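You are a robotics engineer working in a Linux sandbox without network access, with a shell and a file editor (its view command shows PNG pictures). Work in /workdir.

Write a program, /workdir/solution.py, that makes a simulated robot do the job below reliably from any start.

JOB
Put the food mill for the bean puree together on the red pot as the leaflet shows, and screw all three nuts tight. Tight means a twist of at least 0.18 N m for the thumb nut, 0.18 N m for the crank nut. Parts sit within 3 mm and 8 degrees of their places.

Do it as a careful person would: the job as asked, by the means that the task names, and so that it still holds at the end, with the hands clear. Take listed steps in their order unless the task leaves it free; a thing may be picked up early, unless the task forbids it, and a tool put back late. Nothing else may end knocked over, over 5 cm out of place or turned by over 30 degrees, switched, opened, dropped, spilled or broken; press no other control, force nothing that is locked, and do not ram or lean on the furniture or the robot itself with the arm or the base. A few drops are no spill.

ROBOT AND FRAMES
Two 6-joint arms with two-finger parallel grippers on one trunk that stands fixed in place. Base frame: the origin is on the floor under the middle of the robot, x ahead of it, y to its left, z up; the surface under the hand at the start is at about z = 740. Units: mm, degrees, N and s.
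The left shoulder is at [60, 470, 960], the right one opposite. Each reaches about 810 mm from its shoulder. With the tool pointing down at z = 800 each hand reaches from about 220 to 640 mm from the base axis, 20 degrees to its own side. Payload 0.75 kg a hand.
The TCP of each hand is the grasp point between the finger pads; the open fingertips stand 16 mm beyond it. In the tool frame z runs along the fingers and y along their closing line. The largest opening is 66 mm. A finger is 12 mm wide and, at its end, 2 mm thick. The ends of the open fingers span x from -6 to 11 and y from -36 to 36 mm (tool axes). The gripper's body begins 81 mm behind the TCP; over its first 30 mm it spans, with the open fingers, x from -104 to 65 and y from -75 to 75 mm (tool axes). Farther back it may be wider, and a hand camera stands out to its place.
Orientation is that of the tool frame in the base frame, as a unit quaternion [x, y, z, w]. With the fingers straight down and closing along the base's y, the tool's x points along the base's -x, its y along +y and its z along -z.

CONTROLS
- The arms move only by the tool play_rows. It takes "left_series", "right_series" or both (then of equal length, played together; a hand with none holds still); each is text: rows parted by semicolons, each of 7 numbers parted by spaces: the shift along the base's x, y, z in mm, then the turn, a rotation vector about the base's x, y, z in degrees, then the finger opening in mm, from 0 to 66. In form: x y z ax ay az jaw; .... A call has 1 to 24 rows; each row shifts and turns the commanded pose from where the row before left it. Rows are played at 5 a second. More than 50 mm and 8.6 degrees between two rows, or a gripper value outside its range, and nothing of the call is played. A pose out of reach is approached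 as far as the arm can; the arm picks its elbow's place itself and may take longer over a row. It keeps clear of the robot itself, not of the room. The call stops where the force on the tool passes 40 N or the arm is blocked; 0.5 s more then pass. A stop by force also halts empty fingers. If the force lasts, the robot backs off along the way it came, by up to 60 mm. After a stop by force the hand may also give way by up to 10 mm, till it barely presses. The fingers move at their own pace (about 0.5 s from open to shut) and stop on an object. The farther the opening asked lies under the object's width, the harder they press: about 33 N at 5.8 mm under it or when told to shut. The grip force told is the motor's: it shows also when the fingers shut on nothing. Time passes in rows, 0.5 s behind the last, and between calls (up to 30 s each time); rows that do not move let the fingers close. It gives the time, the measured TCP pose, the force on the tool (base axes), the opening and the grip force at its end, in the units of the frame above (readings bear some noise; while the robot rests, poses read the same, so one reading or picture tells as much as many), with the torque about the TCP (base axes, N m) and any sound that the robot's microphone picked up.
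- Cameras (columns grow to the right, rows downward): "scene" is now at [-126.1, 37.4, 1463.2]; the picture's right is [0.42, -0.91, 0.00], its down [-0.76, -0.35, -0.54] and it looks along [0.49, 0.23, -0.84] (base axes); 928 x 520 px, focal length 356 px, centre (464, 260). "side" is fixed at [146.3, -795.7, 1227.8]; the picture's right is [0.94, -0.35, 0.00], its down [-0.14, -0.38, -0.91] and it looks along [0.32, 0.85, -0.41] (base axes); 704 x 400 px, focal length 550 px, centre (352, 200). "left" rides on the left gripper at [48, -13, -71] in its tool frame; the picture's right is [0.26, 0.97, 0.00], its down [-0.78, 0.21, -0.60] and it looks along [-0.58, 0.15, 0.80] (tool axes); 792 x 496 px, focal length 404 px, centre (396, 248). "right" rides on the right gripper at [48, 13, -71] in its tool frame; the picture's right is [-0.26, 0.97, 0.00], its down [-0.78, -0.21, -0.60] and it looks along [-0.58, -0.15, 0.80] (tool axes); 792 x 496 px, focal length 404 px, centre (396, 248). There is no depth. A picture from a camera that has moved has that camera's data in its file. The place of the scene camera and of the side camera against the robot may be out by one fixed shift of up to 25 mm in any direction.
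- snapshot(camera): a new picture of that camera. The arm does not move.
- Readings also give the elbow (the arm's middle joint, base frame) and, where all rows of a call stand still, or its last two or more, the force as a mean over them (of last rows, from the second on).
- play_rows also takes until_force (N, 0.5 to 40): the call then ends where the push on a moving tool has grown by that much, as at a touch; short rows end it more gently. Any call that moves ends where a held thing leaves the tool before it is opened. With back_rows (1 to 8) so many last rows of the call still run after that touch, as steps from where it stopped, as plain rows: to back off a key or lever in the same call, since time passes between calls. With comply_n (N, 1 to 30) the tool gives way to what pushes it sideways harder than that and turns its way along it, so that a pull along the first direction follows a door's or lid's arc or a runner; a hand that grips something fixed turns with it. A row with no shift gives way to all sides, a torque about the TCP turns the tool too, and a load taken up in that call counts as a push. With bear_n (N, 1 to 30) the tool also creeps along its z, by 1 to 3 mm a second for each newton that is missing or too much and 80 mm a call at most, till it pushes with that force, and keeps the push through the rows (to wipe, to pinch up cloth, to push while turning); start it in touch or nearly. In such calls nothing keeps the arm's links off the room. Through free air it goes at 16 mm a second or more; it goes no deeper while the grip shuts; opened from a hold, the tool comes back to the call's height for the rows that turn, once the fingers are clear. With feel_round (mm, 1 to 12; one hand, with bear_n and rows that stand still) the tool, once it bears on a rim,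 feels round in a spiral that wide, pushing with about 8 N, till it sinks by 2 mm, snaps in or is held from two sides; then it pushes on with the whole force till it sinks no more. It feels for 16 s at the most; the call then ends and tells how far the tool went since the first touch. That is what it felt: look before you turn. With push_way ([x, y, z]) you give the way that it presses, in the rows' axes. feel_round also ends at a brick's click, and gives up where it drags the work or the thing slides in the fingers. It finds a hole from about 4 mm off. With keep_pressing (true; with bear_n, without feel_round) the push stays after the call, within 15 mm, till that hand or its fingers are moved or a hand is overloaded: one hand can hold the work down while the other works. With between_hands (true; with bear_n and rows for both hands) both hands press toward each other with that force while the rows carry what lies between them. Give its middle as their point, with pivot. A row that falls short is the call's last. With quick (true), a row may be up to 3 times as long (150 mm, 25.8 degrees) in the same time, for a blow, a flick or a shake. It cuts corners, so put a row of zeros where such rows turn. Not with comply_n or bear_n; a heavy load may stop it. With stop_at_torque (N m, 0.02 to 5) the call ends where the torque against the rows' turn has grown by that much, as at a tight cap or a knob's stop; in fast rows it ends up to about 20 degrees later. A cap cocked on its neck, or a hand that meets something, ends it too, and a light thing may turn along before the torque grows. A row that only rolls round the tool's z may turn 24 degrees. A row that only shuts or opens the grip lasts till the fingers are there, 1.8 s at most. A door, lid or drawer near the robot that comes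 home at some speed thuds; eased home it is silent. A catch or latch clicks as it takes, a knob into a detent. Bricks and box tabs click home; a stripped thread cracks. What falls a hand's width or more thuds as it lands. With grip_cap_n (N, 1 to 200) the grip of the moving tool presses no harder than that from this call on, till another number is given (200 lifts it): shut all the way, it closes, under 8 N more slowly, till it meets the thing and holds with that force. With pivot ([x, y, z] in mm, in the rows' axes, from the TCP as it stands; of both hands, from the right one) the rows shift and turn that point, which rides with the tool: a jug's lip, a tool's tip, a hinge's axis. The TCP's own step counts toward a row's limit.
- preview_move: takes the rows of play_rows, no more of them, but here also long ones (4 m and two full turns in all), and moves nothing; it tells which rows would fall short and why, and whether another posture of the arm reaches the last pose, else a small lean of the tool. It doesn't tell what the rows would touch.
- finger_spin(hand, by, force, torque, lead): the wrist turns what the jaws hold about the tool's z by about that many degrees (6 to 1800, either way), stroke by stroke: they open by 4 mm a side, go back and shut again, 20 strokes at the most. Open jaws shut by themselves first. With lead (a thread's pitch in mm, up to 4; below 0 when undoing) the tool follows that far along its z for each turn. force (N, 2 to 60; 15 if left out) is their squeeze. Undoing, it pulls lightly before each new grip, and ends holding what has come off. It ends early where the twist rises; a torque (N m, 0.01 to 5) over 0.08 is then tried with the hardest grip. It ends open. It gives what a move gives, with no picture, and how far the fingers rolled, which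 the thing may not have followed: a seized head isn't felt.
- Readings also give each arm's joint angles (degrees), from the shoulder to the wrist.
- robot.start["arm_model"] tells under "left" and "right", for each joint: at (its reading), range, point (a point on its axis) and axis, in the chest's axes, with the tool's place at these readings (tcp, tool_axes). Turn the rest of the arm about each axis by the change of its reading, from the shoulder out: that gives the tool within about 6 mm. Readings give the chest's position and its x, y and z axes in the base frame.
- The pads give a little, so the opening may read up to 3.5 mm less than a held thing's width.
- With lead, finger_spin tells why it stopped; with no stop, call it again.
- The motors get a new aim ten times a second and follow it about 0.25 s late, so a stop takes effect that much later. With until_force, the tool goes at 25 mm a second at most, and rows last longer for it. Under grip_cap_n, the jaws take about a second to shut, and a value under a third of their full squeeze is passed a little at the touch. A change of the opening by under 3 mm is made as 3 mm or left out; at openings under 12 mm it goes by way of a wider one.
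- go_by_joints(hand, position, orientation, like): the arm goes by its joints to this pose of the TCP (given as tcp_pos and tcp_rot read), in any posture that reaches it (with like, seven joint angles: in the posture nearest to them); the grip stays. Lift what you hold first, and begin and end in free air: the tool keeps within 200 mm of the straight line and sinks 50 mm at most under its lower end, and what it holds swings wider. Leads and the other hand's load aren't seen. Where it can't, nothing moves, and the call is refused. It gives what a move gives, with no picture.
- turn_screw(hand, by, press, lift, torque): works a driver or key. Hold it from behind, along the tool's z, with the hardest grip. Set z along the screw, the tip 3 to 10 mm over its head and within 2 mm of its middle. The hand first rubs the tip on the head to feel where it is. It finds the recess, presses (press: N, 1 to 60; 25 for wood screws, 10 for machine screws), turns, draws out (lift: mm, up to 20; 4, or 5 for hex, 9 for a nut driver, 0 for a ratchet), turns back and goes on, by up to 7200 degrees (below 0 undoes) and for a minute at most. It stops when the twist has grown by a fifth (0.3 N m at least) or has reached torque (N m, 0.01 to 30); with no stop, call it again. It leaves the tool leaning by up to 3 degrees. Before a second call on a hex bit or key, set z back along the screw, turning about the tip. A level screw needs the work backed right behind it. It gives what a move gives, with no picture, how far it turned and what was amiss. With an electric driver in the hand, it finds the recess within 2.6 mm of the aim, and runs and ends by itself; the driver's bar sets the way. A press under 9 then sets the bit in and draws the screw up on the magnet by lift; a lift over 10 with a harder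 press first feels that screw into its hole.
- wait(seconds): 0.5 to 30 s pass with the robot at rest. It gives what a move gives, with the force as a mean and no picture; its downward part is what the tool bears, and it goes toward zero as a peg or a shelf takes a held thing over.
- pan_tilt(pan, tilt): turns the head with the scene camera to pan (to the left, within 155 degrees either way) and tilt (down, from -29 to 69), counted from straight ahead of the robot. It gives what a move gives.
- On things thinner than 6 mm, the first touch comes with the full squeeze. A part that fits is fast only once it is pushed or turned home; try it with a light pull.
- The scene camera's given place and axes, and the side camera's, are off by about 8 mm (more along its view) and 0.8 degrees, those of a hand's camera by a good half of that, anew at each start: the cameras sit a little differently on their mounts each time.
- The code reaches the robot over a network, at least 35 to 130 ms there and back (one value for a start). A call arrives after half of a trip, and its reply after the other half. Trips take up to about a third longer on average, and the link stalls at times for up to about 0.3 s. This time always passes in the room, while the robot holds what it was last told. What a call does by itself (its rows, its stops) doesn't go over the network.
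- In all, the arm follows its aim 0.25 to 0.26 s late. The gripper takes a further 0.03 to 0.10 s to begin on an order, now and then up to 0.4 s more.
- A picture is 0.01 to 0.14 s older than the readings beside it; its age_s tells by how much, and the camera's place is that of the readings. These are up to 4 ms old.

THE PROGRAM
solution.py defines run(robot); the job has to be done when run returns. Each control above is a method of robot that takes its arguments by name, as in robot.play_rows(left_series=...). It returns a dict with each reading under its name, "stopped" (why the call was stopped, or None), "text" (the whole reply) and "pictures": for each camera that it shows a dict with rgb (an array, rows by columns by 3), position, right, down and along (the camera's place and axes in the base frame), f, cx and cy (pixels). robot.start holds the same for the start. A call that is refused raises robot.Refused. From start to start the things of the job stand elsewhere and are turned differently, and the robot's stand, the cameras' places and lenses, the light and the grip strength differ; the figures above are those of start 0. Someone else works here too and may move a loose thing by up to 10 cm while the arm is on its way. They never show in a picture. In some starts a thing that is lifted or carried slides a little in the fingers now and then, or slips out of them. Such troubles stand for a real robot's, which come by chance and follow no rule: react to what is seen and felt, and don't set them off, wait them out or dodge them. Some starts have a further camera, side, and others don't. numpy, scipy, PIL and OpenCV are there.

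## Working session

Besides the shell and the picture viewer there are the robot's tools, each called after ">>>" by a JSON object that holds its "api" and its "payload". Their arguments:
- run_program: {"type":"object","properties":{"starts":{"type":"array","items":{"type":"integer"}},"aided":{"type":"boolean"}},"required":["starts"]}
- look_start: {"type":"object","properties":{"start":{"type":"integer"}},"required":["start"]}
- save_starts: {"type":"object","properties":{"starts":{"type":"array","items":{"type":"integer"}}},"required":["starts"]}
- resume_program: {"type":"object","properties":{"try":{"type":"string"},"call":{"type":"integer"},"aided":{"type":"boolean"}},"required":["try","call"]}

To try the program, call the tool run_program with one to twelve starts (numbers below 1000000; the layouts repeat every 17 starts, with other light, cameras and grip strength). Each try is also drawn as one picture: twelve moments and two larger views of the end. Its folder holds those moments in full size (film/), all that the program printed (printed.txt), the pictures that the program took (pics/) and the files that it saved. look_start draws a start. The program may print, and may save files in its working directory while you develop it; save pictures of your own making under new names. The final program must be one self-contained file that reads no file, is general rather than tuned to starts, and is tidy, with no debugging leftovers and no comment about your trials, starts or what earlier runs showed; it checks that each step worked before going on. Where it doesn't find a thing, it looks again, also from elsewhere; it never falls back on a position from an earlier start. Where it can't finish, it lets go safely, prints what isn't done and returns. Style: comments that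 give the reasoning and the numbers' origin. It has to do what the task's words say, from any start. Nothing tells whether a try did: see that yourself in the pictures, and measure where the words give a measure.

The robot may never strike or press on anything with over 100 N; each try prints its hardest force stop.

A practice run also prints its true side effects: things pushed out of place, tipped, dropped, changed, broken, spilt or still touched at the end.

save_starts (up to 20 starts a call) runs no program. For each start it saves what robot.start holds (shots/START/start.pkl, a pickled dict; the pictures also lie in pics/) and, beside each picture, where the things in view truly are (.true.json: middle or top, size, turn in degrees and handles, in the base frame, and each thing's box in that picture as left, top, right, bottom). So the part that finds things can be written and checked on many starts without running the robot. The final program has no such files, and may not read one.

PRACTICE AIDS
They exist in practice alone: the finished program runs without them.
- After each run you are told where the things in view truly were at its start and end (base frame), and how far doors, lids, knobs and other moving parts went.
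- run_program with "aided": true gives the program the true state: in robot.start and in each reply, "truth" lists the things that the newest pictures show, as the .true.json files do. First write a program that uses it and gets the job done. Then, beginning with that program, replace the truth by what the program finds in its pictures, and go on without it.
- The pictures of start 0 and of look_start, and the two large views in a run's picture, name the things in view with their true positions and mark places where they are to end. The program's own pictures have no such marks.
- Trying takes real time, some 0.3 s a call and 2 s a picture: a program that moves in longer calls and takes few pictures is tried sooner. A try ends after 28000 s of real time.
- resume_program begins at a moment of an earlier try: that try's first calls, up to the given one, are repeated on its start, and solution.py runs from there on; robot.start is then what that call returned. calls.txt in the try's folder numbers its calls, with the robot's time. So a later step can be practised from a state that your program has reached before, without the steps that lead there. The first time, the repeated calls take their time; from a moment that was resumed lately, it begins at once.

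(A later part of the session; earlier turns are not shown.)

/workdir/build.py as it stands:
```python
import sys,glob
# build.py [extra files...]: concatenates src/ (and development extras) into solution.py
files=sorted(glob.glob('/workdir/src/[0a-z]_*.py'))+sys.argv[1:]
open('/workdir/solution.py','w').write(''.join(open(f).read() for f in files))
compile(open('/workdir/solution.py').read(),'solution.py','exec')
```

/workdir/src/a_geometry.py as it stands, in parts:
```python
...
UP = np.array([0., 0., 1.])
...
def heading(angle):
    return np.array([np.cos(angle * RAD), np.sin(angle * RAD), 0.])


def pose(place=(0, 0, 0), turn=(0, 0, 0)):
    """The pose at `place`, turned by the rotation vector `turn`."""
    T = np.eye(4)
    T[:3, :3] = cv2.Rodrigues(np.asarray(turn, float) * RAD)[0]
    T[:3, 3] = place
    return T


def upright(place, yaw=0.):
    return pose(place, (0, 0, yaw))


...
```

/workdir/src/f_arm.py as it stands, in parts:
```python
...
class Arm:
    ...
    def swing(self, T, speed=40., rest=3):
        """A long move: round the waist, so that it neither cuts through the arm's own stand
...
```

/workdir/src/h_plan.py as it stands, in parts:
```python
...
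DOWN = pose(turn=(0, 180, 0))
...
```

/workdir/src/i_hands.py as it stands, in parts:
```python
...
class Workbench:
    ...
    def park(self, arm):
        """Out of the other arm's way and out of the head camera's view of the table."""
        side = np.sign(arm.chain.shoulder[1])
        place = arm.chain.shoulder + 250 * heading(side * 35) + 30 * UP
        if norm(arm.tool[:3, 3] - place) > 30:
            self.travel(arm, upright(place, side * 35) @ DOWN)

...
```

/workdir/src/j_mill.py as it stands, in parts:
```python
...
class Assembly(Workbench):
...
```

```bash
cd /workdir && cat dev/hooks.py dev/t1.py dev/sim.py dev/fs.py dev/lib.py dev/layouts.py
```

```text
# ======================= development hooks =======================
import pickle, os, time, sys
np.set_printoptions(suppress=True, linewidth=220, precision=2)
NAMES={'enamel pot':POT,'mill bowl':BOWL,'sieve disc':SIEVE,'mill paddle':PADDLE,'spacer bush':BUSH,'bridge bar':BAR,'crank':CRANK,'thumb nut':THUMB_NUT,'crank nut':CRANK_NUT}
DEV={'calls':0,'t':0,'truth':{},'n':0,'last':None}
class Proxy:
    def __init__(self,robot): self._r=robot; self.start=robot.start; self.Refused=robot.Refused
    def __getattr__(self,name):
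        f=getattr(self._r,name)
        def call(**k):
            o=f(**k); DEV['calls']+=1; DEV['t']=o.get('t',DEV['t'])
            if 'left_tcp_pos' in o: DEV['last']=o
            if o.get('truth'): DEV['truth']=o['truth']
            return o
        return call
def note(*a):
    print('[%d %.0fs]'%(DEV['calls'],DEV['t']),*[np.round(x,2) if isinstance(x,(float,np.floating)) else x for x in a],flush=True)
def truths():
    t=DEV['truth']; return t['things'] if isinstance(t,dict) else t
def show_truth(*names):
    for t in truths():
        if t['name'] in names: print('      truth',t['name'],t['centre'],'yaw',t['yaw'],'tilt',t['tilt'],t['foot_top_z'],{k:v for k,v in t.items() if k not in('name','centre','yaw','tilt','foot_top_z','size','box')})
def truth_pose(t):
    p=NAMES[t['name']]; c=np.array(t['centre'],float); c[2]=t['foot_top_z'][0]
    if p is CRANK: c-=33*heading(t['yaw'])
    return upright(c,t['yaw'])
TRACE={'view':None,'items':[]}
def flush_trace():
    v=TRACE['view']
    if v is not None and TRACE['items']:
        im=cv2.resize(TRACE['rgb'][...,::-1],None,fx=2,fy=2,interpolation=cv2.INTER_CUBIC)
        for k,(name,pix,good,sup,shown) in enumerate(TRACE['items']):
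            for p in pix: cv2.circle(im,tuple(np.rint(((p+.5)*2-.5)*16).astype(int)),16,(0,255,0) if good else (255,0,255),-1,cv2.LINE_AA,4)
            cv2.putText(im,'%s %.2f %.2f'%(name,sup,shown),(8,28+26*k),0,.8,(0,200,0) if good else (255,0,255),2)
        cv2.imwrite('fit_%04d.jpg'%TRACE['call'],im,[cv2.IMWRITE_JPEG_QUALITY,85])
    TRACE['items']=[]
def trace(bench,view,thing,fit,good):
    if view is not TRACE['view']: flush_trace(); TRACE.update(view=view,rgb=view.rgb,call=DEV['calls'])
    T0=bench.world.seen_from(view,thing)
    o=Outline(view,thing.part.shape,fit.T,bench.covering(view,thing))
    TRACE['items'].append((thing.part.name+('*' if thing.hand else ''),o.pixels,good,fit.support,fit.shown))
    with open('fits.txt','a') as f: print(DEV['calls'],view.camera,thing.part.name,'held' if thing.hand else '','OK' if good else '--','sup %.2f shown %.2f'%(fit.support,fit.shown),change_between(T0,fit.T),file=f)
def _named():
    out={k:v for k,v in globals().items() if isinstance(v,Part) or (isinstance(v,type) and v.__module__==Part.__module__)}
    for k,v in list(out.items()):
        if isinstance(v,Part):
            for i,g in enumerate(v.grips): out['%s.%d'%(k,i)]=g
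    return out
def checkpoint(job,label,extra=None):
    flush_trace()
    ids={id(v):k for k,v in _named().items()}; ids[id(job.robot)]='robot'
    for _,fit in job.world.fits: fit.view.forget_pixels()
    class P(pickle.Pickler):
        def persistent_id(s,o): return ids.get(id(o))
    with open('ck_%s.pkl'%label,'wb') as f: P(f).dump((job,DEV['calls'],extra))
    note('=== checkpoint',label,'call',DEV['calls'],'cpu %.0f'%time.process_time())
def restore(robot,path):
    names=_named(); names['robot']=robot
    class U(pickle.Unpickler):
        def persistent_load(s,k): return names[k]
    job,DEV['calls'],extra=U(open(path,'rb')).load()
    return job,extra
def truth_survey(job):
    job.park(job.left); job.park(job.right)
    job.robot.pan_tilt(pan=14,tilt=52); job.robot.snapshot(camera='scene')
    rng=np.random.default_rng(1)
    for t in truths():
        if t['name'] in NAMES:
            T=shifted(truth_pose(t),np.r_[rng.normal(0,5,2),0]); thing=job.stand(NAMES[t['name']],T,SEEN_FROM_AFAR)
            if thing.part is POT: job.mill.append(thing)
    hull=cv2.convexHull(np.vstack([bodies_at(t.part,t.T)[:,:2] for t in job.standing]).astype(np.float32))
    job.hull=hull
Assembly.is_table=lambda s,p: cv2.pointPolygonTest(s.hull,(float(p[0]),float(p[1])),True)>-10
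def _fa(s,arm,view,thing): raise Trouble('not found '+thing.part.name)
if not hasattr(Workbench,'find_again'): Workbench.find_again=_fa
def run(robot):
    robot=Proxy(robot)
    try: main(robot)
    finally: flush_trace(); note('end cpu %.0f'%time.process_time())

def wiggle(job,part,seat,height,radius,turns=2):
    arm=job.left; T=job.goal(part,seat,height); n=6*turns
    pts=[radius*min(1,(i+1)/4)*heading(60*i) for i in range(n)]+[np.zeros(3)]
    arm.follow([job.world.joints_for('left',shifted(T,p)) for p in pts],2,touching=True)
    note('wiggled',radius,job.offset(part,seat)); return job.offset(part,seat)[2]
def line_up(job,part,seat):
    arm,tight=job.left,FITS[part][2]
    view=job.look(arm); job.check_grip(arm,view)
    note('seen',[p.name for p in job.measure_mill(view)],job.offset(part,seat))
    done=arm.settle(job.goal(part,seat,tight+4),job.held['left'].T[:3,3],within=0.7,tries=3)
    note('lined up',done,job.offset(part,seat))

def tq6(arm):
    o=DEV['last']; return -float(np.dot(o['left_ft_torque'],arm.chain.tool(arm.q)[:3,2]))
def rep(job,tag,nut):
    arm=job.left; o=DEV['last']
    off=carried(arm.tool,(0,0,FINGERTIP))-nut.place
    note(tag,(o['stopped'] or '')[20:60],off,'lean %.1f q5 %.1f tq %.2f'%(180-lean_of(arm.tool),arm.rolled,tq6(arm)),'F',o['left_wrist_force'],'w',arm.width,o.get('sound',''))
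def centre(job,nut,z,x=1.,within=1.2):
    arm=job.left
    new=job.world.add(Thing(nut.part,nut.T,(4,4,1.5,.3,.3,1)))
    ok=job.measure(job.look(arm),new,.1); show_truth(*NAMES_IN); note('nut',ok,new.place)
    R=upright((0,0,0),yaw_of(arm.tool@DOWN))@DOWN; pt=np.array([x,0,FINGERTIP])
    T=shifted(R,np.r_[new.place[:2],z]-carried(R,pt))
    for i in range(2):
        e=arm.error(T,pt)
        if norm(e[:2])<within and abs(e[2])<2.5: break
        arm.glide(T,pt,rest=1); rep(job,'recentre',new)
    return new
def steps(job,nut,n,top,step=3.):
    arm=job.left; a0=arm.rolled; axis=arm.chain.tool(arm.aim)[:3,2]
    for i in range(n):
        arm.play([np.r_[0,0,0,axis*step]]); rep(job,'step lag %.1f'%(a0+step*(i+1)-arm.rolled),nut)
        if abs(tq6(arm))>top or arm.width<20: break
    job.look(arm); show_truth(*NAMES_IN)
    arm.grip(50); arm.aim[5]=arm.q[5]; rep(job,'open',nut)
def screw(job,part,lo=-166,hi=166):
    arm=job.left
    seat=job.approach(part); tight=FITS[part][2]
    line_up(job,part,seat)
    job.push(part,seat,tight-7)
    nut=job.world.add(Thing(part,arm.tool@job.held['left'].T,JUST_FITTED)); job.held['left']=None
    z=job.on_carrier(part,seat)[2,3]+6
    turns=0
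    for k in range(12):
        if k:
            arm.grip(50); arm.roll(lo); rep(job,'back',nut)
            if k%2==1 or turns>5: nut=centre(job,nut,z,0,1.8)
            arm.grip(0); rep(job,'shut',nut)
        if arm.width<20: raise Trouble('lost')
        fast=min(hi,arm.rolled+max(5.4-turns,0)*360)
        if fast>arm.rolled+10:
            a=arm.rolled; o=arm.roll(fast,stop_at_torque=.12); turns+=(arm.rolled-a)/360; rep(job,'fwd %.2f'%turns,nut)
            if o['stopped']: arm.take_over(o); continue
        if arm.rolled<hi-10:
            a=arm.rolled; o=arm.roll(hi,10,stop_at_torque=.1); turns+=(arm.rolled-a)/360; rep(job,'slow %.2f'%turns,nut)
            if o['stopped']: arm.take_over(o); break
    arm.grip(50); rep(job,'open',nut)
    along=wrap(arm.rolled+yaw_of(arm.tool@DOWN)-yaw_of(job.in_mill(BOWL)[0].T)-10,180)
    for press in (0,9,0):
        arm.roll(along); nut=centre(job,nut,z,1.5); arm.grip(0); rep(job,'shut',nut)
        if press: arm.glide(shifted(arm.tool,-UP*press),rest=1,touching=True); rep(job,'press',nut)
        steps(job,nut,14,.42)
        if press: arm.glide(shifted(arm.tool,UP*4),rest=1)
        arm.roll(along); nut=centre(job,nut,z,1.5); arm.grip(0); rep(job,'shut',nut)
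        steps(job,nut,9,.6,-3.)
def main(robot):
    global NAMES_IN
    job,_=restore(robot,'/workdir/runs/013_start9/ck_bar.pkl')
    part=THUMB_NUT; NAMES_IN=('thumb nut','mill bowl')
    job.fetch(part); screw(job,part)
exec(open('/workdir/dev/lib.py').read().replace("os.path.dirname(os.path.abspath(__file__))","'/workdir/dev'"))
sys.path.insert(0,'/workdir/dev')
from layouts import layout
NAMES={'enamel pot':POT,'mill bowl':BOWL,'sieve disc':SIEVE,'mill paddle':PADDLE,'spacer bush':BUSH,'bridge bar':BAR,'crank':CRANK,'thumb nut':THUMB_NUT,'crank nut':CRANK_NUT}
def truth_pose(t):
    p=NAMES[t['name']]; c=np.array(t['centre'],float); c[2]=t['foot_top_z'][0]
    if p is CRANK: c-=33*heading(t['yaw'])
    return upright(c,t['yaw'])
def layout_things(n):
    out=[]
    for t in layout(n):
        if t['name'] in NAMES and not any(p is NAMES[t['name']] and norm((T-truth_pose(t))[:2,3])<10 for p,T in out): out.append((NAMES[t['name']],truth_pose(t)))
    return out
def leaflet(n): return ([t for t in layout(n) if t['name']=='leaflet']+[dict(centre=[2000,0,0],yaw=0)])[0]
S=0.42
def px(p): return (int((760-p[1])*S),int((860-p[0])*S))
def plot(n,things,extra=()):
    im=np.full((int(860*S),int(1250*S),3),255,np.uint8)
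    cv2.line(im,px((186,760)),px((186,-500)),(0,0,0),1)
    cv2.circle(im,px((60,470)),int(572*S),(255,150,150),1); cv2.circle(im,px((60,-470)),int(585*S),(150,150,255),1); cv2.circle(im,px((60,-470)),int(700*S),(200,200,255),1)
    L=leaflet(n); P=carried(upright(L['centre'],L['yaw']),[(-210,-96,0),(210,-96,0),(210,96,0),(-210,96,0)]); cv2.polylines(im,[np.array([px(p) for p in P])],True,(0,150,150),1)
    for col,lst in (((0,0,0),things),((0,160,0),extra)):
      for p,T in lst:
        for r in bodies_at(p,T): cv2.circle(im,px(r),int(r[3]*S),(0,0,255) if p in(POT,CRANK_NUT) and col==(0,0,0) else col,1)
        cv2.putText(im,p.name.split()[-1][:3] if p is not THUMB_NUT else 'tn',px(T[:3,3]+(0,-14,0)),0,.35,(200,0,200),1)
    cv2.putText(im,str(n),(5,20),0,.7,(0,0,0),2)
    return im
import sys,cv2,numpy as np,glob
# fs.py run call call ... -> /tmp/fs.png
run=glob.glob('/workdir/runs/%03d_*'%int(sys.argv[1].split(':')[0]))
if ':' in sys.argv[1]: run=[r for r in run if r.endswith('start'+sys.argv[1].split(':')[1])]
run=run[0]; ims=[]
for a in sys.argv[2:]:
    c=a.split('@'); im=cv2.imread(run+'/fit_%04d.jpg'%int(c[0]))
    if len(c)>1: x,y,w=map(int,c[1].split(',')); im=im[y:y+int(w*.626),x:x+w]
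    ims.append(im)
cols=1 if len(ims)==1 else 2 if len(ims)<=4 else 3; w={1:1300,2:790,3:560}[cols]; h=int(w*.626)
W=np.zeros((h*((len(ims)+cols-1)//cols),w*cols,3),np.uint8)
for k,im in enumerate(ims):
    im=cv2.resize(im,(w,h),interpolation=cv2.INTER_AREA); cv2.putText(im,sys.argv[2+k].split('@')[0],(w-60,20),0,.6,(0,0,255),2); W[k//cols*h:k//cols*h+h,k%cols*w:k%cols*w+w]=im
cv2.imwrite('/tmp/fs.png',W)
import glob,os,pickle,json,sys
_src=os.path.join(os.path.dirname(os.path.abspath(__file__)),'..','src')
for _f in sorted(glob.glob(_src+'/[a-y]_*.py')): exec(compile(open(_f).read(),_f,'exec'))
np.set_printoptions(suppress=True,linewidth=200,precision=2)
def overlay(view,items,scale=2,crop=None,pad=25):
    """items: (shape,T,others,color)"""
    im=cv2.resize(view.rgb[...,::-1],None,fx=scale,fy=scale,interpolation=cv2.INTER_CUBIC); allp=[]
    for it in items:
        o=Outline(view,it[0],it[1],it[2] if len(it)>2 else ())
        for p in o.pixels: cv2.circle(im,tuple(np.rint(((p+.5)*scale-.5)*16).astype(int)),16,it[3] if len(it)>3 else (0,255,0),-1,cv2.LINE_AA,4)
        allp.append(o.pixels)
    allp=np.vstack(allp) if allp else []
    if crop and len(allp):
        lo=np.maximum((allp.min(0)-pad)*scale,0).astype(int); hi=((allp.max(0)+pad)*scale).astype(int); im=im[lo[1]:hi[1],lo[0]:hi[0]]
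    return im
def sheet(ims,path,cols=3,w=620,h=420,labels=None):
    W=np.zeros((h*((len(ims)+cols-1)//cols),w*cols,3),np.uint8)
    for k,im in enumerate(ims):
        s=min(w/im.shape[1],h/im.shape[0]); im=cv2.resize(im,(int(im.shape[1]*s),int(im.shape[0]*s)),interpolation=cv2.INTER_AREA if s<1 else cv2.INTER_CUBIC)
        if labels: cv2.putText(im,str(labels[k]),(3,14),0,.5,(255,0,255),1)
        W[k//cols*h:k//cols*h+im.shape[0],k%cols*w:k%cols*w+im.shape[1]]=im
    cv2.imwrite(path,W)
import json,glob,numpy as np
def layout(n):
    T={}
    for m in (n,n+17):
        T1={}
        for f in glob.glob(f'/workdir/shots/{m}/pics/*.true.json'):
            for t in json.load(open(f))['things']: T1[(t['name'],tuple(t['centre']))]=t
        T.update(T1)
    return list(T.values())
if __name__=='__main__':
  for n in range(17):
    s=''
    for t in sorted(layout(n),key=lambda t:t['name']):
        c=np.array(t['centre'][:2]); nm=t['name'].split()[-1][:4] if 'nut' not in t['name'] else t['name'][0]+'nut'
        if nm in('pan','rack','leaf') or 'inner' in t['name']: continue
        s+=' %s %d/%d'%(nm,np.hypot(*(c-(60,470))),np.hypot(*(c-(60,-470))))
    print(n,s)
```

View /workdir/start0/pics/000_scene.png

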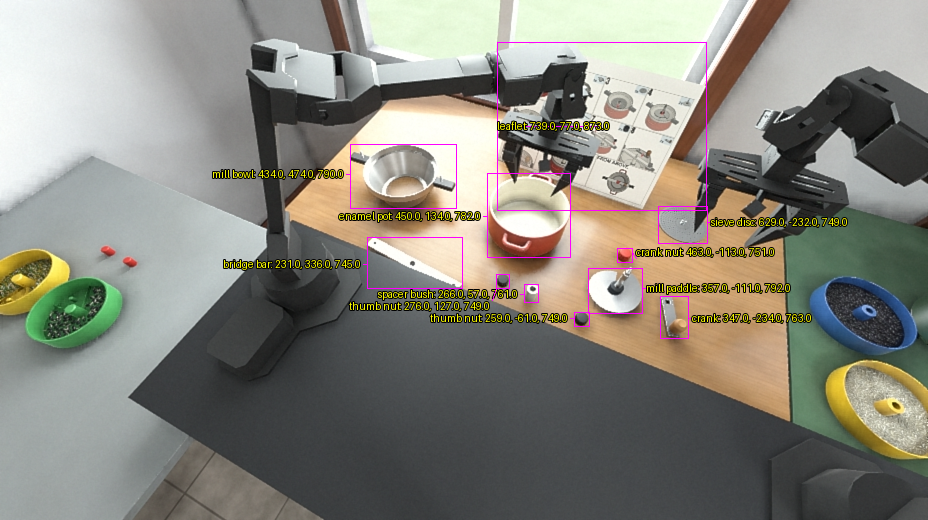

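```bash
cd /workdir && ls runs runs/014_start9 | head -80; ls runs/014_start9/film; tail -40 runs/014_start9/printed.txt
```

```text
runs:
002_start6
003_start0
005_start14
006_start4
006_start6
007_start14
008_start0
009_start0
010_start9
011_start9
012_start9
013_start9
014_start9
015_start9
016_start9
017_start9

runs/014_start9:
calls.txt
ck_crank.pkl
ck_crank_held.pkl
ck_crank_on9.pkl
ck_cranknut.pkl
ck_nut0.pkl
ck_nut1.pkl
ck_thumb_on6.pkl
ck_thumb_on7.pkl
film
film.png
fit_0254.jpg
fit_0257.jpg
fit_0261.jpg
fit_0266.jpg
fit_0268.jpg
fit_0270.jpg
fit_0273.jpg
fit_0277.jpg
fit_0279.jpg
fit_0283.jpg
fit_0285.jpg
fit_0288.jpg
fit_0291.jpg
fit_0297.jpg
fit_0300.jpg
fit_0302.jpg
fit_0304.jpg
fit_0308.jpg
fit_0310.jpg
fit_0314.jpg
fit_0316.jpg
fit_0319.jpg
fit_0322.jpg
fit_0326.jpg
fit_0328.jpg
fit_0330.jpg
fit_0333.jpg
fit_0339.jpg
fit_0341.jpg
fit_0344.jpg
fit_0347.jpg
fit_0351.jpg
fit_0353.jpg
fit_0355.jpg
fit_0357.jpg
fit_0363.jpg
fit_0365.jpg
fit_0367.jpg
fit_0369.jpg
fit_0373.jpg
fits.txt
pics
printed.txt
solution.py
00_273s.png
01_307s.png
02_343s.png
03_386s.png
04_430s.png
05_478s.png
06_506s.png
07_624s.png
08_745s.png
09_828s.png
10_949s.png
11_1056s.png
[353 834s] seen ['mill bowl', 'sieve disc', 'paddle', 'bridge bar', 'crank']
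[357 844s]   in hand [-0.12  0.05  0.07  0.12 -0.05 -0.  ]
[357 844s] seen ['mill bowl', 'sieve disc', 'paddle', 'crank'] [ 0.79  0.49 20.31 -0.22 -0.13 -0.5 ]
[360 852s] lined up False [ 0.18  0.62 14.35 -0.11  0.17  0.56]
      truth mill paddle [460.0, 260.0, 825.0] yaw 97.0 tilt 0 [773.0, 877.0] {}
      truth crank [454.0, 293.0, 879.0] yaw 100.0 tilt 1 [855.0, 902.0] {}
      truth crank nut [460.0, 260.0, 889.0] yaw 27.0 tilt 1 [878.0, 901.0] {}
[361 854s] pushed to 8.6 [-0.89  0.28  8.89 -0.11  0.43 -0.17]
[362 857s] wiggled 1.2 [-0.21  1.29  9.47  0.04  0.12 -0.1 ]
      truth mill paddle [460.0, 260.0, 825.0] yaw 97.0 tilt 0 [773.0, 878.0] {}
      truth crank [454.0, 293.0, 879.0] yaw 99.0 tilt 1 [855.0, 902.0] {}
      truth crank nut [459.0, 261.0, 884.0] yaw 27.0 tilt 1 [873.0, 896.0] {}
[363 857s] === checkpoint crank_on9 call 363 cpu 50
[364 883s] spin None [  -0.24    6.7     5.2     1.38    1.28 -179.33] ['t: 883.1', 'left_tcp_pos: [457.1, 261.1, 888.9]', 'left_tcp_rot: [0.623, 0.782, 0.01, 0.003]', 'left_wrist_force: [-0.5, 0.7, 0.9]', 'left_mean force: [-1.11, 0.18, -0.5]', 'left_ft_torque: [0.01, -0.05, 0.01]', 'left_gripper_width: 61.0', 'left_grip_force: 0.0', 'fingers rolled: 360.0', 'strokes: 3'] ['left_mean force', 'right_mean force', 'fingers rolled', 'strokes']
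      truth mill paddle [459.0, 261.0, 826.0] yaw 22.0 tilt 1 [772.0, 879.0] {}
      truth crank [494.0, 275.0, 873.0] yaw 24.0 tilt 15 [837.0, 908.0] {}
      truth crank nut [460.0, 262.0, 882.0] yaw 27.0 tilt 1 [871.0, 894.0] {}
[366 949s] spin None [-0.48  0.46  2.45 -0.9  -0.6  55.37] ['t: 949.0', 'left_tcp_pos: [457.5, 257.5, 886.1]', 'left_tcp_rot: [0.981, -0.194, 0.01, -0.007]', 'left_wrist_force: [-0.3, 0.3, 1.3]', 'left_mean force: [-1.25, 0.17, 1.17]', 'left_ft_torque: [-0.02, -0.09, 0.06]', 'left_gripper_width: 65.9', 'left_grip_force: 0.0', 'fingers rolled: 281.0', 'strokes: 4'] ['left_mean force', 'right_mean force', 'fingers rolled', 'strokes']
      truth mill paddle [456.0, 262.0, 826.0] yaw -139.0 tilt 1 [771.0, 880.0] {}
      truth crank [426.0, 239.0, 874.0] yaw -138.0 tilt 15 [839.0, 908.0] {}
      truth crank nut [455.0, 261.0, 882.0] yaw 109.0 tilt 1 [871.0, 893.0] {}
[368 1049s] spin the twist at the wrist rose to the torque asked for [ -0.09   0.42 -27.45   0.01  -1.54  76.59] ['t: 1048.9', 'left_tcp_pos: [458.0, 256.8, 856.0]', 'left_tcp_rot: [1.0, -0.01, 0.006, -0.015]', 'left_wrist_force: [0.7, -0.4, 2.0]', 'left_mean force: [0.72, -0.08, 1.92]', 'left_ft_torque: [0.02, 0.03, 0.07]', 'left_gripper_width: 65.9', 'left_grip_force: 0.0', 'fingers rolled: 178.0', 'strokes: 5', 'stopped: the twist at the wrist rose to the torque asked for'] ['left_mean force', 'right_mean force', 'fingers rolled', 'strokes']
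      truth mill paddle [456.0, 258.0, 825.0] yaw 2.0 tilt 0 [773.0, 877.0] {}
      truth crank [489.0, 261.0, 879.0] yaw 4.0 tilt 1 [855.0, 902.0] {}
      truth crank nut [456.0, 259.0, 882.0] yaw -132.0 tilt 0 [871.0, 893.0] {}
[373 1056s] seen ['mill bowl', 'sieve disc']
[373 1056s]    mill bowl [   0.62   -0.04    0.25    0.04    0.73 -177.83]
[373 1056s]    sieve disc [ 0.81  2.16  1.1   0.16 -0.04 29.73]
[373 1056s]    paddle [   0.08    2.92    0.77    0.      0.   -178.17]
[373 1056s]    spacer bush [  -0.71    1.79    1.06    0.      0.   -150.97]
[373 1056s]    bridge bar [  0.79   2.53   0.41   0.     0.   176.44]
[373 1056s]    thumb nut [-117.77    8.06   -6.61    0.      0.   -155.87]
[373 1056s]    thumb nut [120.6   -5.94  -8.78   0.     0.   153.92]
[373 1056s]    crank [   0.19    2.92    1.69    0.      0.   -179.65]
[373 1056s]    crank nut [   0.19    2.64  -26.68    0.      0.   -176.56]
      truth mill paddle [456.0, 258.0, 825.0] yaw 2.0 tilt 0 [773.0, 877.0] {}
      truth crank [489.0, 261.0, 879.0] yaw 4.0 tilt 1 [855.0, 902.0] {}
      truth crank nut [456.0, 259.0, 882.0] yaw -132.0 tilt 0 [871.0, 893.0] {}
[373 1056s] === checkpoint cranknut call 373 cpu 58
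[373 1056s] end cpu 58
```

View /workdir/runs/014_start9/film.png

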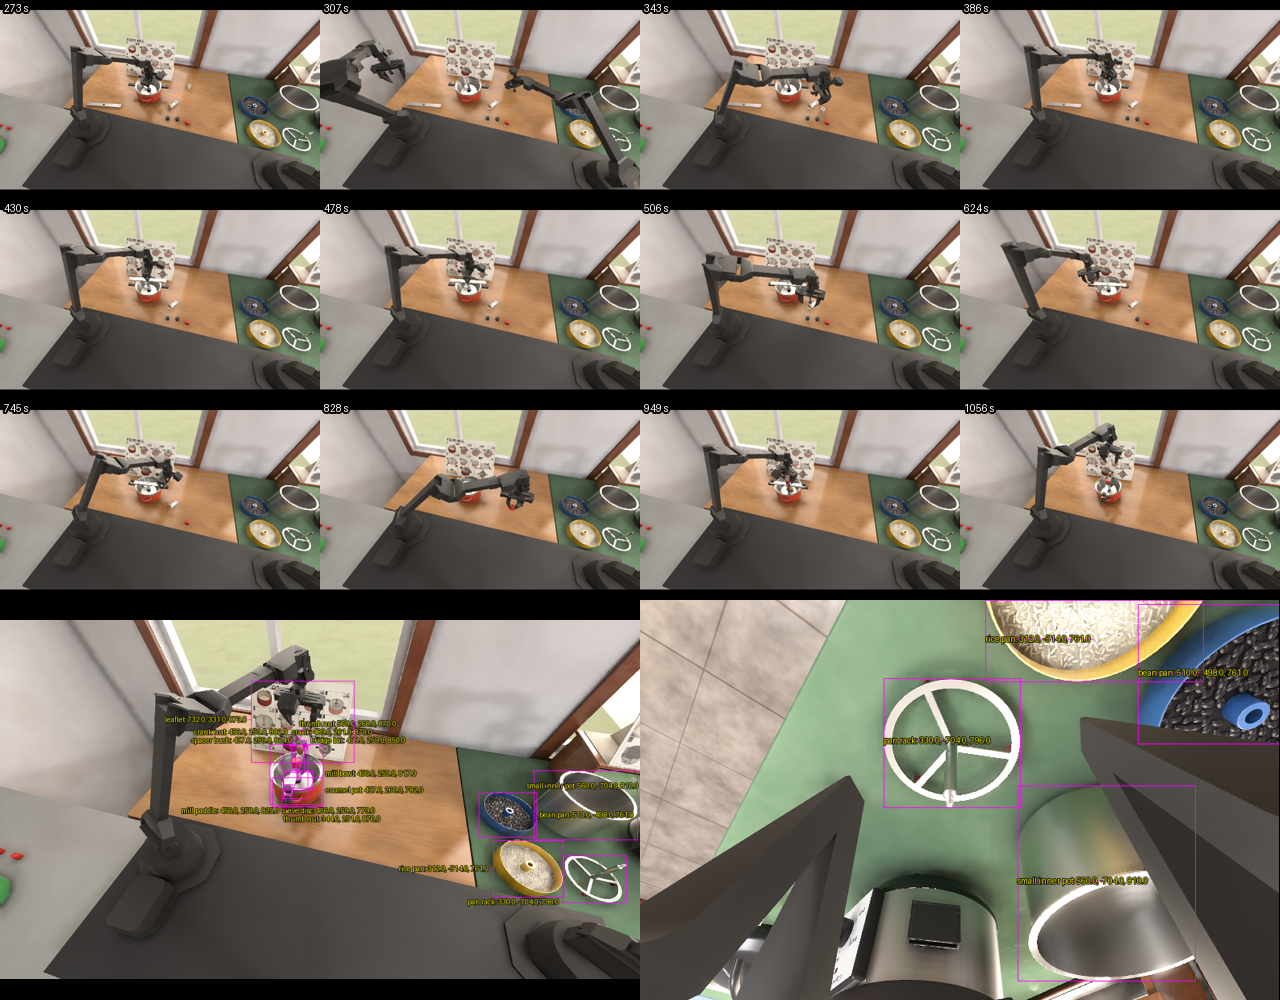

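```bash
cd /workdir && sed -n 1,200p runs/017_start9/printed.txt | cut -c1-190 | grep -v truth | head -120
```

```text
[254 502s] plan thumb nut left 90 0 0 False
[262 518s] gripped thumb nut 24.8 [0.57 0.   0.64]
[264 521s]   in hand [-0.43  0.18 -0.16 -0.01 -1.28 -0.07]
[266 527s]   in hand [-0.05 -0.08  0.3   0.06 -0.1   0.02]
[266 527s] seen ['mill bowl', 'paddle', 'bridge bar']
[270 534s]   in hand [-0.    0.05 -0.12  0.05  0.44 -0.01]
[270 534s] seen ['mill bowl', 'paddle', 'bridge bar'] [ 1.33  0.27 16.37  0.57 -0.24 -0.09]
[271 537s] lined up True [ 0.36 -0.12 15.85  0.26  0.11 -0.09]
[272 540s] pushed to 5.7 [-0.35 -0.23  7.21  0.03  0.21 -0.09]
[273 542s] fwd 0.28  [ 0.61 -0.61  2.44] lean 1.1 q5 165.0 tq 0.11 F [-0.6, -0.3, 8.3] w 24.8 
[275 547s] back  [-1.16 -1.44 -0.52] lean 1.0 q5 -164.2 tq -0.09 F [-1.4, 0.6, 0.9] w 50.0 
[276 547s] nut True [436.41 369.58 860.32]
[277 549s] shut  [-0.68 -0.26 -0.21] lean 1.0 q5 -164.6 tq -0.12 F [-0.1, 0.0, 1.8] w 24.4 
[278 554s] fwd 1.19  [-0.97  0.35 -0.41] lean 0.7 q5 164.6 tq 0.09 F [2.3, 0.2, 4.5] w 24.1 
[280 559s] back  [-2.78 -1.07 -1.19] lean 1.1 q5 -164.6 tq -0.04 F [-1.0, -0.2, 0.8] w 50.0 
[281 560s] shut  [-1.81 -0.41 -1.2 ] lean 0.9 q5 -165.3 tq 0.01 F [-1.2, 0.0, 1.2] w 24.1 
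[282 565s] fwd 2.11  [-2.91  0.34 -2.08] lean 0.8 q5 165.0 tq 0.10 F [0.4, 0.3, 2.5] w 24.1 
[284 570s] back  [-2.71 -0.72 -2.18] lean 1.0 q5 -164.7 tq -0.05 F [0.3, -0.1, 0.5] w 50.0 
[285 570s] nut True [433.01 369.9  858.31]
[286 571s] shut  [ 1.06 -0.95 -0.16] lean 1.0 q5 -165.4 tq -0.12 F [1.3, 0.6, 1.9] w 24.1 
[287 576s] fwd 3.02  [ 0.7   0.18 -0.35] lean 0.9 q5 165.0 tq 0.13 F [1.3, 0.6, 2.0] w 23.7 
[289 581s] back  [ 1.24 -0.31 -0.35] lean 0.9 q5 -165.1 tq -0.04 F [2.0, -0.1, 0.0] w 50.0 
[290 582s] shut  [ 1.07 -0.52 -0.36] lean 0.9 q5 -165.4 tq -0.04 F [4.9, -1.5, 1.9] w 24.4 
[291 588s] fwd 3.94  [ 0.73  0.06 -0.85] lean 0.7 q5 164.9 tq 0.09 F [-0.4, 0.6, 0.2] w 24.1 
[293 593s] back  [ 0.83 -1.04 -0.75] lean 1.0 q5 -164.7 tq -0.04 F [3.5, -0.9, 0.5] w 50.0 
[294 593s] nut True [431.2  370.21 856.4 ]
[295 595s] recentre  [0.66 0.19 2.53] lean 0.4 q5 -166.6 tq -0.04 F [6.0, -1.7, -2.1] w 50.0 
[296 596s] shut  [0.45 0.06 2.63] lean 0.3 q5 -166.5 tq -0.05 F [8.4, -1.8, 0.5] w 24.8 
[297 600s] fwd 4.86  [-0.53  0.33  2.32] lean 0.4 q5 165.0 tq 0.07 F [0.5, 0.8, 0.7] w 24.8 
[299 605s] back  [-2.95 -1.44  2.74] lean 0.1 q5 -165.1 tq -0.08 F [0.1, 0.2, -3.1] w 49.6 
[300 606s] shut  [-2.22  0.17  2.93] lean 0.1 q5 -165.4 tq -0.09 F [0.0, 0.6, -1.0] w 24.8 
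[301 610s] fwd 5.40  [-1.17 -0.88  2.41] lean 0.6 q5 26.2 tq 0.10 F [4.4, -1.5, 0.9] w 24.8 
[302 613s] slow 5.79  [-2.46 -0.8   2.32] lean 0.4 q5 166.6 tq 0.07 F [-1.8, 0.1, 0.0] w 24.8 
[304 618s] back  [-2.75 -1.03  3.12] lean 0.3 q5 -164.8 tq -0.09 F [1.0, 0.0, -1.8] w 50.0 
[305 618s] nut True [429.93 369.19 855.1 ]
[306 620s] shut  [-1.16  0.19  4.52] lean 0.3 q5 -165.4 tq -0.07 F [3.4, -0.5, -0.3] w 24.4 
[307 625s] slow 6.00 ft hand): the torque grew by the amount  [-1.37  0.55  4.62] lean 0.3 q5 -87.9 tq -0.13 F [-1.5, 0.7, 0.7] w 24.4 
[308 626s] open  [-1.37  0.45  4.62] lean 0.3 q5 -88.3 tq -0.02 F [-1.3, 0.0, -0.1] w 50.3 
[310 628s] nut True [428.77 369.14 854.35]
[311 629s] recentre  [1.32 0.16 4.76] lean 0.7 q5 53.9 tq -0.02 F [5.1, 0.0, 0.1] w 50.3 
[312 630s] recentre  [ 0.19 -2.65  3.61] lean 0.7 q5 54.7 tq 0.03 F [-5.8, 1.5, -0.5] w 50.3 
[313 632s] shut  [ 0.51 -2.52  3.71] lean 0.6 q5 54.6 tq -0.04 F [-5.4, 2.3, 0.1] w 24.4 
[314 633s] step lag 0.8  [ 0.51 -2.52  3.81] lean 0.6 q5 56.9 tq 0.24 F [-3.9, 0.0, 0.5] w 24.4 
[315 634s] step lag 0.5  [ 0.5  -2.53  3.81] lean 0.6 q5 60.1 tq 0.30 F [-3.3, 0.6, -0.2] w 24.4 
[316 634s] step lag 0.6  [ 0.49 -2.43  3.71] lean 0.6 q5 63.0 tq 0.36 F [-6.1, 1.4, 1.3] w 24.4 
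[317 635s] step lag 0.8  [ 1.39 -2.54  3.61] lean 0.7 q5 65.8 tq 0.38 F [-5.4, 2.0, -0.3] w 24.4 
[318 636s] step lag 1.3  [ 1.51 -2.51  3.51] lean 0.6 q5 68.4 tq 0.46 F [-3.8, 0.4, 1.7] w 24.4 
[320 638s] open  [ 1.61 -2.42  3.51] lean 0.6 q5 68.7 tq 0.00 F [0.3, -1.0, 0.0] w 50.3 
[322 638s] nut True [429.74 369.14 853.81]
[323 640s] recentre  [ 1.12 -0.66  5.26] lean 0.1 q5 54.9 tq -0.03 F [-4.8, 2.5, -0.2] w 50.3 
[324 641s] shut  [ 0.85 -0.65  5.37] lean 0.4 q5 55.0 tq -0.10 F [-6.5, 1.1, -0.2] w 24.4 
[325 642s] step lag -1.0  [ 0.98 -1.76  5.27] lean 0.3 q5 53.0 tq -0.43 F [-5.7, 1.5, 0.1] w 24.4 
[326 643s] step lag -0.8  [ 0.88 -1.75  5.26] lean 0.3 q5 49.8 tq -0.34 F [-4.8, 1.4, 0.3] w 24.4 
[327 643s] step lag -1.0  [ 0.88 -1.75  5.26] lean 0.3 q5 47.0 tq -0.37 F [-3.3, 2.3, 0.1] w 24.4 
[328 644s] step lag -1.0  [ 0.86 -1.73  5.27] lean 0.4 q5 44.0 tq -0.31 F [-2.2, 1.0, 0.4] w 24.4 
[329 645s] step lag -0.2  [ 1.06 -1.72  5.27] lean 0.4 q5 40.2 tq -0.24 F [1.2, 0.1, 1.0] w 24.4 
[330 646s] step lag -0.8  [ 1.09 -1.64  5.36] lean 0.3 q5 37.8 tq -0.22 F [-3.0, 1.4, 0.8] w 24.4 
[331 646s] step lag -0.6  [ 1.19 -1.63  5.27] lean 0.3 q5 34.6 tq -0.17 F [1.9, 0.6, 1.3] w 24.4 
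[332 647s] step lag -0.7  [ 1.18 -1.57  5.37] lean 0.3 q5 31.7 tq -0.20 F [-3.6, 1.4, 0.4] w 24.4 
[333 648s] step lag -0.3  [ 1.28 -1.56  5.37] lean 0.3 q5 28.3 tq -0.13 F [1.5, 0.4, 2.2] w 24.4 
[335 649s] open  [ 3.11 -1.87  5.64] lean 0.2 q5 28.1 tq -0.11 F [1.2, 0.0, -0.1] w 50.3 
[337 650s] nut True [429.86 369.36 854.57]
[338 652s] shut  [ 0.97 -1.78  4.6 ] lean 0.3 q5 53.7 tq -0.08 F [-0.7, 0.9, 0.5] w 24.8 
[339 653s] press  [ 1.39 -1.72  3.96] lean 0.6 q5 53.5 tq 0.05 F [-1.5, 0.2, 18.8] w 24.8 
[340 654s] step lag 0.3  [ 1.53 -1.97  4.07] lean 0.5 q5 56.2 tq 0.22 F [-7.4, 1.9, 16.9] w 24.8 
[341 655s] step lag 0.9  [ 1.54 -1.89  3.97] lean 0.4 q5 58.7 tq 0.23 F [-4.7, 0.6, 17.1] w 24.8 
[342 656s] step lag 0.5  [ 1.64 -2.06  3.77] lean 0.5 q5 62.1 tq 0.25 F [-4.1, 0.5, 16.9] w 24.8 
[343 656s] step lag 0.2  [ 1.31 -2.14  2.98] lean 0.4 q5 65.3 tq 0.14 F [-7.3, 2.2, 15.7] w 24.8 
[344 657s] step lag 0.5  [ 1.21 -2.1   2.48] lean 0.3 q5 68.0 tq 0.22 F [-3.3, 0.0, 14.0] w 24.4 
[345 658s] step lag 0.3  [ 1.1  -2.3   2.09] lean 0.3 q5 71.3 tq 0.11 F [-2.3, 0.2, 13.0] w 24.4 
[346 659s] step lag -0.1  [ 1.18 -2.74  1.49] lean 0.3 q5 74.6 tq 0.11 F [-3.6, 1.2, 14.3] w 24.1 
[347 659s] step lag 0.2  [ 1.08 -2.94  1.29] lean 0.3 q5 77.4 tq 0.18 F [-4.3, -0.1, 12.2] w 24.1 
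[348 660s] step lag 0.7  [ 0.97 -2.95  1.2 ] lean 0.3 q5 79.8 tq 0.28 F [-5.3, 0.9, 12.9] w 24.1 
[349 661s] step lag 0.1  [ 0.97 -2.9   1.1 ] lean 0.2 q5 83.4 tq 0.23 F [-4.4, 0.9, 12.0] w 24.1 
[350 662s] step lag 0.4  [ 0.97 -2.91  1.1 ] lean 0.2 q5 86.1 tq 0.24 F [-4.9, 0.3, 13.1] w 24.1 
[351 662s] step lag 0.4  [ 0.97 -2.92  1.1 ] lean 0.3 q5 89.2 tq 0.32 F [-3.5, 0.8, 11.7] w 24.1 
[352 663s] step lag 0.4  [ 0.86 -2.73  0.9 ] lean 0.3 q5 92.2 tq 0.35 F [-3.1, -0.7, 12.2] w 24.1 
[353 664s] step lag 0.4  [ 1.18 -2.57  0.9 ] lean 0.4 q5 95.1 tq 0.40 F [-1.7, -1.6, 12.5] w 24.1 
[355 666s] open  [ 1.08 -2.57  1.09] lean 0.4 q5 95.3 tq 0.05 F [-1.7, 0.4, -0.4] w 50.0 
[358 668s] nut True [431.51 369.17 854.37]
[359 670s] recentre  [ 1.56 -1.27  7.04] lean 0.7 q5 54.1 tq -0.04 F [-6.8, 2.1, -0.4] w 50.0 
[360 671s] shut  [ 1.61 -1.33  7.16] lean 0.6 q5 53.9 tq -0.09 F [-7.5, 2.1, -0.7] w 24.4 
[361 672s] step lag -0.9  [ 1.49 -1.65  7.16] lean 0.5 q5 51.9 tq -0.34 F [-7.1, 2.8, -0.6] w 24.4 
[362 672s] step lag -1.2  [ 1.49 -1.64  7.16] lean 0.6 q5 49.1 tq -0.33 F [-7.1, 2.7, 1.4] w 24.4 
[363 673s] step lag -1.2  [ 1.59 -1.63  7.16] lean 0.6 q5 46.1 tq -0.27 F [-8.8, 4.0, 2.5] w 24.4 
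[364 674s] step lag -1.1  [ 1.67 -1.56  7.16] lean 0.5 q5 43.1 tq -0.23 F [-7.5, 2.7, 1.4] w 24.4 
[365 675s] step lag -1.2  [ 1.77 -1.55  7.16] lean 0.5 q5 40.1 tq -0.23 F [-5.7, 2.0, 1.3] w 24.4 
[366 676s] step lag -1.0  [ 1.9  -1.55  7.16] lean 0.5 q5 36.9 tq -0.20 F [-5.1, 2.2, 1.3] w 24.4 
[367 676s] step lag -1.0  [ 1.85 -1.47  7.17] lean 0.4 q5 34.0 tq -0.23 F [-5.3, 2.7, 1.4] w 24.4 
[368 677s] step lag -1.0  [ 1.97 -1.41  7.16] lean 0.4 q5 31.0 tq -0.19 F [-4.6, 3.0, 2.1] w 24.4 
[369 678s] step lag -0.8  [ 2.81 -1.18  7.06] lean 0.5 q5 27.8 tq -0.11 F [-0.5, 1.8, 4.5] w 24.4 
[371 680s] open  [ 2.71 -1.08  7.16] lean 0.5 q5 27.7 tq 0.00 F [-2.1, 0.1, -0.7] w 50.3 
[373 681s] nut True [432.71 369.55 854.93]
[374 683s] recentre  [ 0.45 -2.97  4.53] lean 0.1 q5 54.2 tq 0.08 F [-3.6, 0.7, 0.9] w 50.3 
[375 684s] recentre  [-0.21 -2.19  4.14] lean 0.3 q5 53.6 tq -0.05 F [-1.3, 0.2, 1.3] w 50.3 
[376 686s] shut  [-0.55 -1.61  4.15] lean 0.4 q5 53.6 tq -0.08 F [-5.3, 0.9, -0.1] w 24.8 
[377 686s] step lag 0.9  [-0.34 -1.58  4.15] lean 0.4 q5 55.7 tq 0.15 F [-0.2, 0.3, 5.4] w 24.8 
[378 687s] step lag 0.6  [-0.55 -1.61  4.15] lean 0.4 q5 59.0 tq 0.13 F [-4.7, 1.2, 0.3] w 24.8 
[379 688s] step lag 0.6  [-0.23 -1.64  4.15] lean 0.3 q5 62.0 tq 0.18 F [-0.9, 0.2, 3.9] w 24.8 
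[380 689s] step lag 0.6  [-0.37 -1.65  4.15] lean 0.5 q5 65.0 tq 0.16 F [-4.9, 0.9, 1.2] w 24.8 
[381 689s] step lag 0.7  [-0.27 -1.65  4.15] lean 0.5 q5 67.9 tq 0.21 F [-1.0, -0.3, 2.7] w 24.8 
[382 690s] step lag 0.7  [-0.18 -1.56  4.15] lean 0.5 q5 70.9 tq 0.20 F [-3.7, 0.5, 1.0] w 24.8 
[383 691s] step lag 0.8  [ 0.04 -1.04  4.05] lean 0.4 q5 73.8 tq 0.22 F [-4.9, 0.4, 2.1] w 24.8 
[384 692s] step lag 0.5  [-0.   -0.84  4.16] lean 0.6 q5 77.0 tq 0.17 F [-3.3, 1.0, 1.4] w 24.4 
[385 693s] step lag 0.5  [ 0.64 -0.9   4.25] lean 0.4 q5 80.1 tq 0.12 F [-0.3, -0.9, 5.4] w 24.1 
[386 694s] step lag 0.6  [ 0.54 -0.75  4.25] lean 0.4 q5 83.0 tq 0.04 F [-4.0, 0.6, 0.9] w 24.1 
[387 694s] step lag 0.8  [ 1.19 -0.65  4.15] lean 0.2 q5 85.8 tq 0.21 F [-2.9, -0.9, 3.7] w 23.7 
[388 695s] step lag 1.1  [ 1.06 -0.59  4.25] lean 0.3 q5 88.5 tq 0.31 F [-4.9, 0.5, 1.5] w 23.7 
[389 696s] step lag 1.1  [ 1.06 -0.59  4.25] lean 0.3 q5 91.4 tq 0.32 F [-4.6, -0.9, 0.8] w 23.7 
[390 697s] step lag 1.1  [ 1.04 -0.46  4.25] lean 0.4 q5 94.5 tq 0.40 F [-3.0, 1.6, 1.3] w 23.7 
[392 698s] open  [ 0.94 -0.66  4.15] lean 0.4 q5 95.2 tq 0.03 F [-1.9, 0.4, 1.6] w 49.6 
[394 699s] nut True [433.58 369.68 854.86]
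[395 701s] shut  [ 0.74 -1.11  3.41] lean 0.1 q5 54.6 tq 0.03 F [0.5, -1.2, 0.4] w 24.1 
[396 702s] step lag -0.8  [ 0.64 -1.21  3.31] lean 0.1 q5 52.5 tq -0.31 F [-0.6, 0.2, 1.8] w 24.1 
[397 703s] step lag -1.0  [ 0.62 -1.24  3.32] lean 0.2 q5 49.6 tq -0.28 F [0.0, 0.5, 1.2] w 24.1 
[398 703s] step lag -0.9  [ 0.62 -1.23  3.42] lean 0.2 q5 46.5 tq -0.22 F [2.0, 0.0, 1.1] w 24.1 
[399 704s] step lag -0.7  [ 0.63 -1.13  3.42] lean 0.2 q5 43.3 tq -0.19 F [-0.2, 0.1, 0.9] w 24.1 
[400 705s] step lag -0.8  [ 0.63 -1.12  3.42] lean 0.1 q5 40.4 tq -0.22 F [1.2, -0.3, 1.8] w 24.1 
[401 706s] step lag -0.8  [ 0.73 -1.12  3.42] lean 0.1 q5 37.5 tq -0.20 F [0.2, 0.2, 2.2] w 24.1 
[402 706s] step lag -0.8  [ 0.73 -1.11  3.42] lean 0.1 q5 34.4 tq -0.25 F [0.2, 0.5, 1.4] w 24.1 
```

```bash
cd /workdir && cat > dev/t_survey.py <<'EOF'

def main(robot):
    job=Assembly(robot); log=[]
    job.park(job.left); job.park(job.right)
    job.robot.pan_tilt(pan=14,tilt=52)
    def keep(cam,arm=None):
        o=job.robot.snapshot(camera=cam); p=dict(o['pictures'][cam]); p['rgb']=cv2.imencode('.png',np.asarray(p['rgb']))[1]
        log.append((cam,p,None if arm is None else arm.q,None if arm is None else arm.width,o.get('truth')))
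    keep('scene')
    for arm,bs in ((job.left,(0,-45)),(job.right,(20,52))):
        for b in bs:
            T=upright(arm.chain.shoulder+330*heading(b)+100*UP,b)@pose(turn=(0,15,0))@DOWN
            arm.swing(T); keep(arm.hand,arm)
        job.park(arm)
    start={k:v for k,v in robot.start.items()}
    start['pictures']={k:{**v,'rgb':np.zeros((8,8,3),np.uint8)} for k,v in start['pictures'].items()}
    pickle.dump((start,log),open('survey.pkl','wb'))
EOF
python build.py dev/hooks.py dev/t_survey.py
```

```text
(no output)
```

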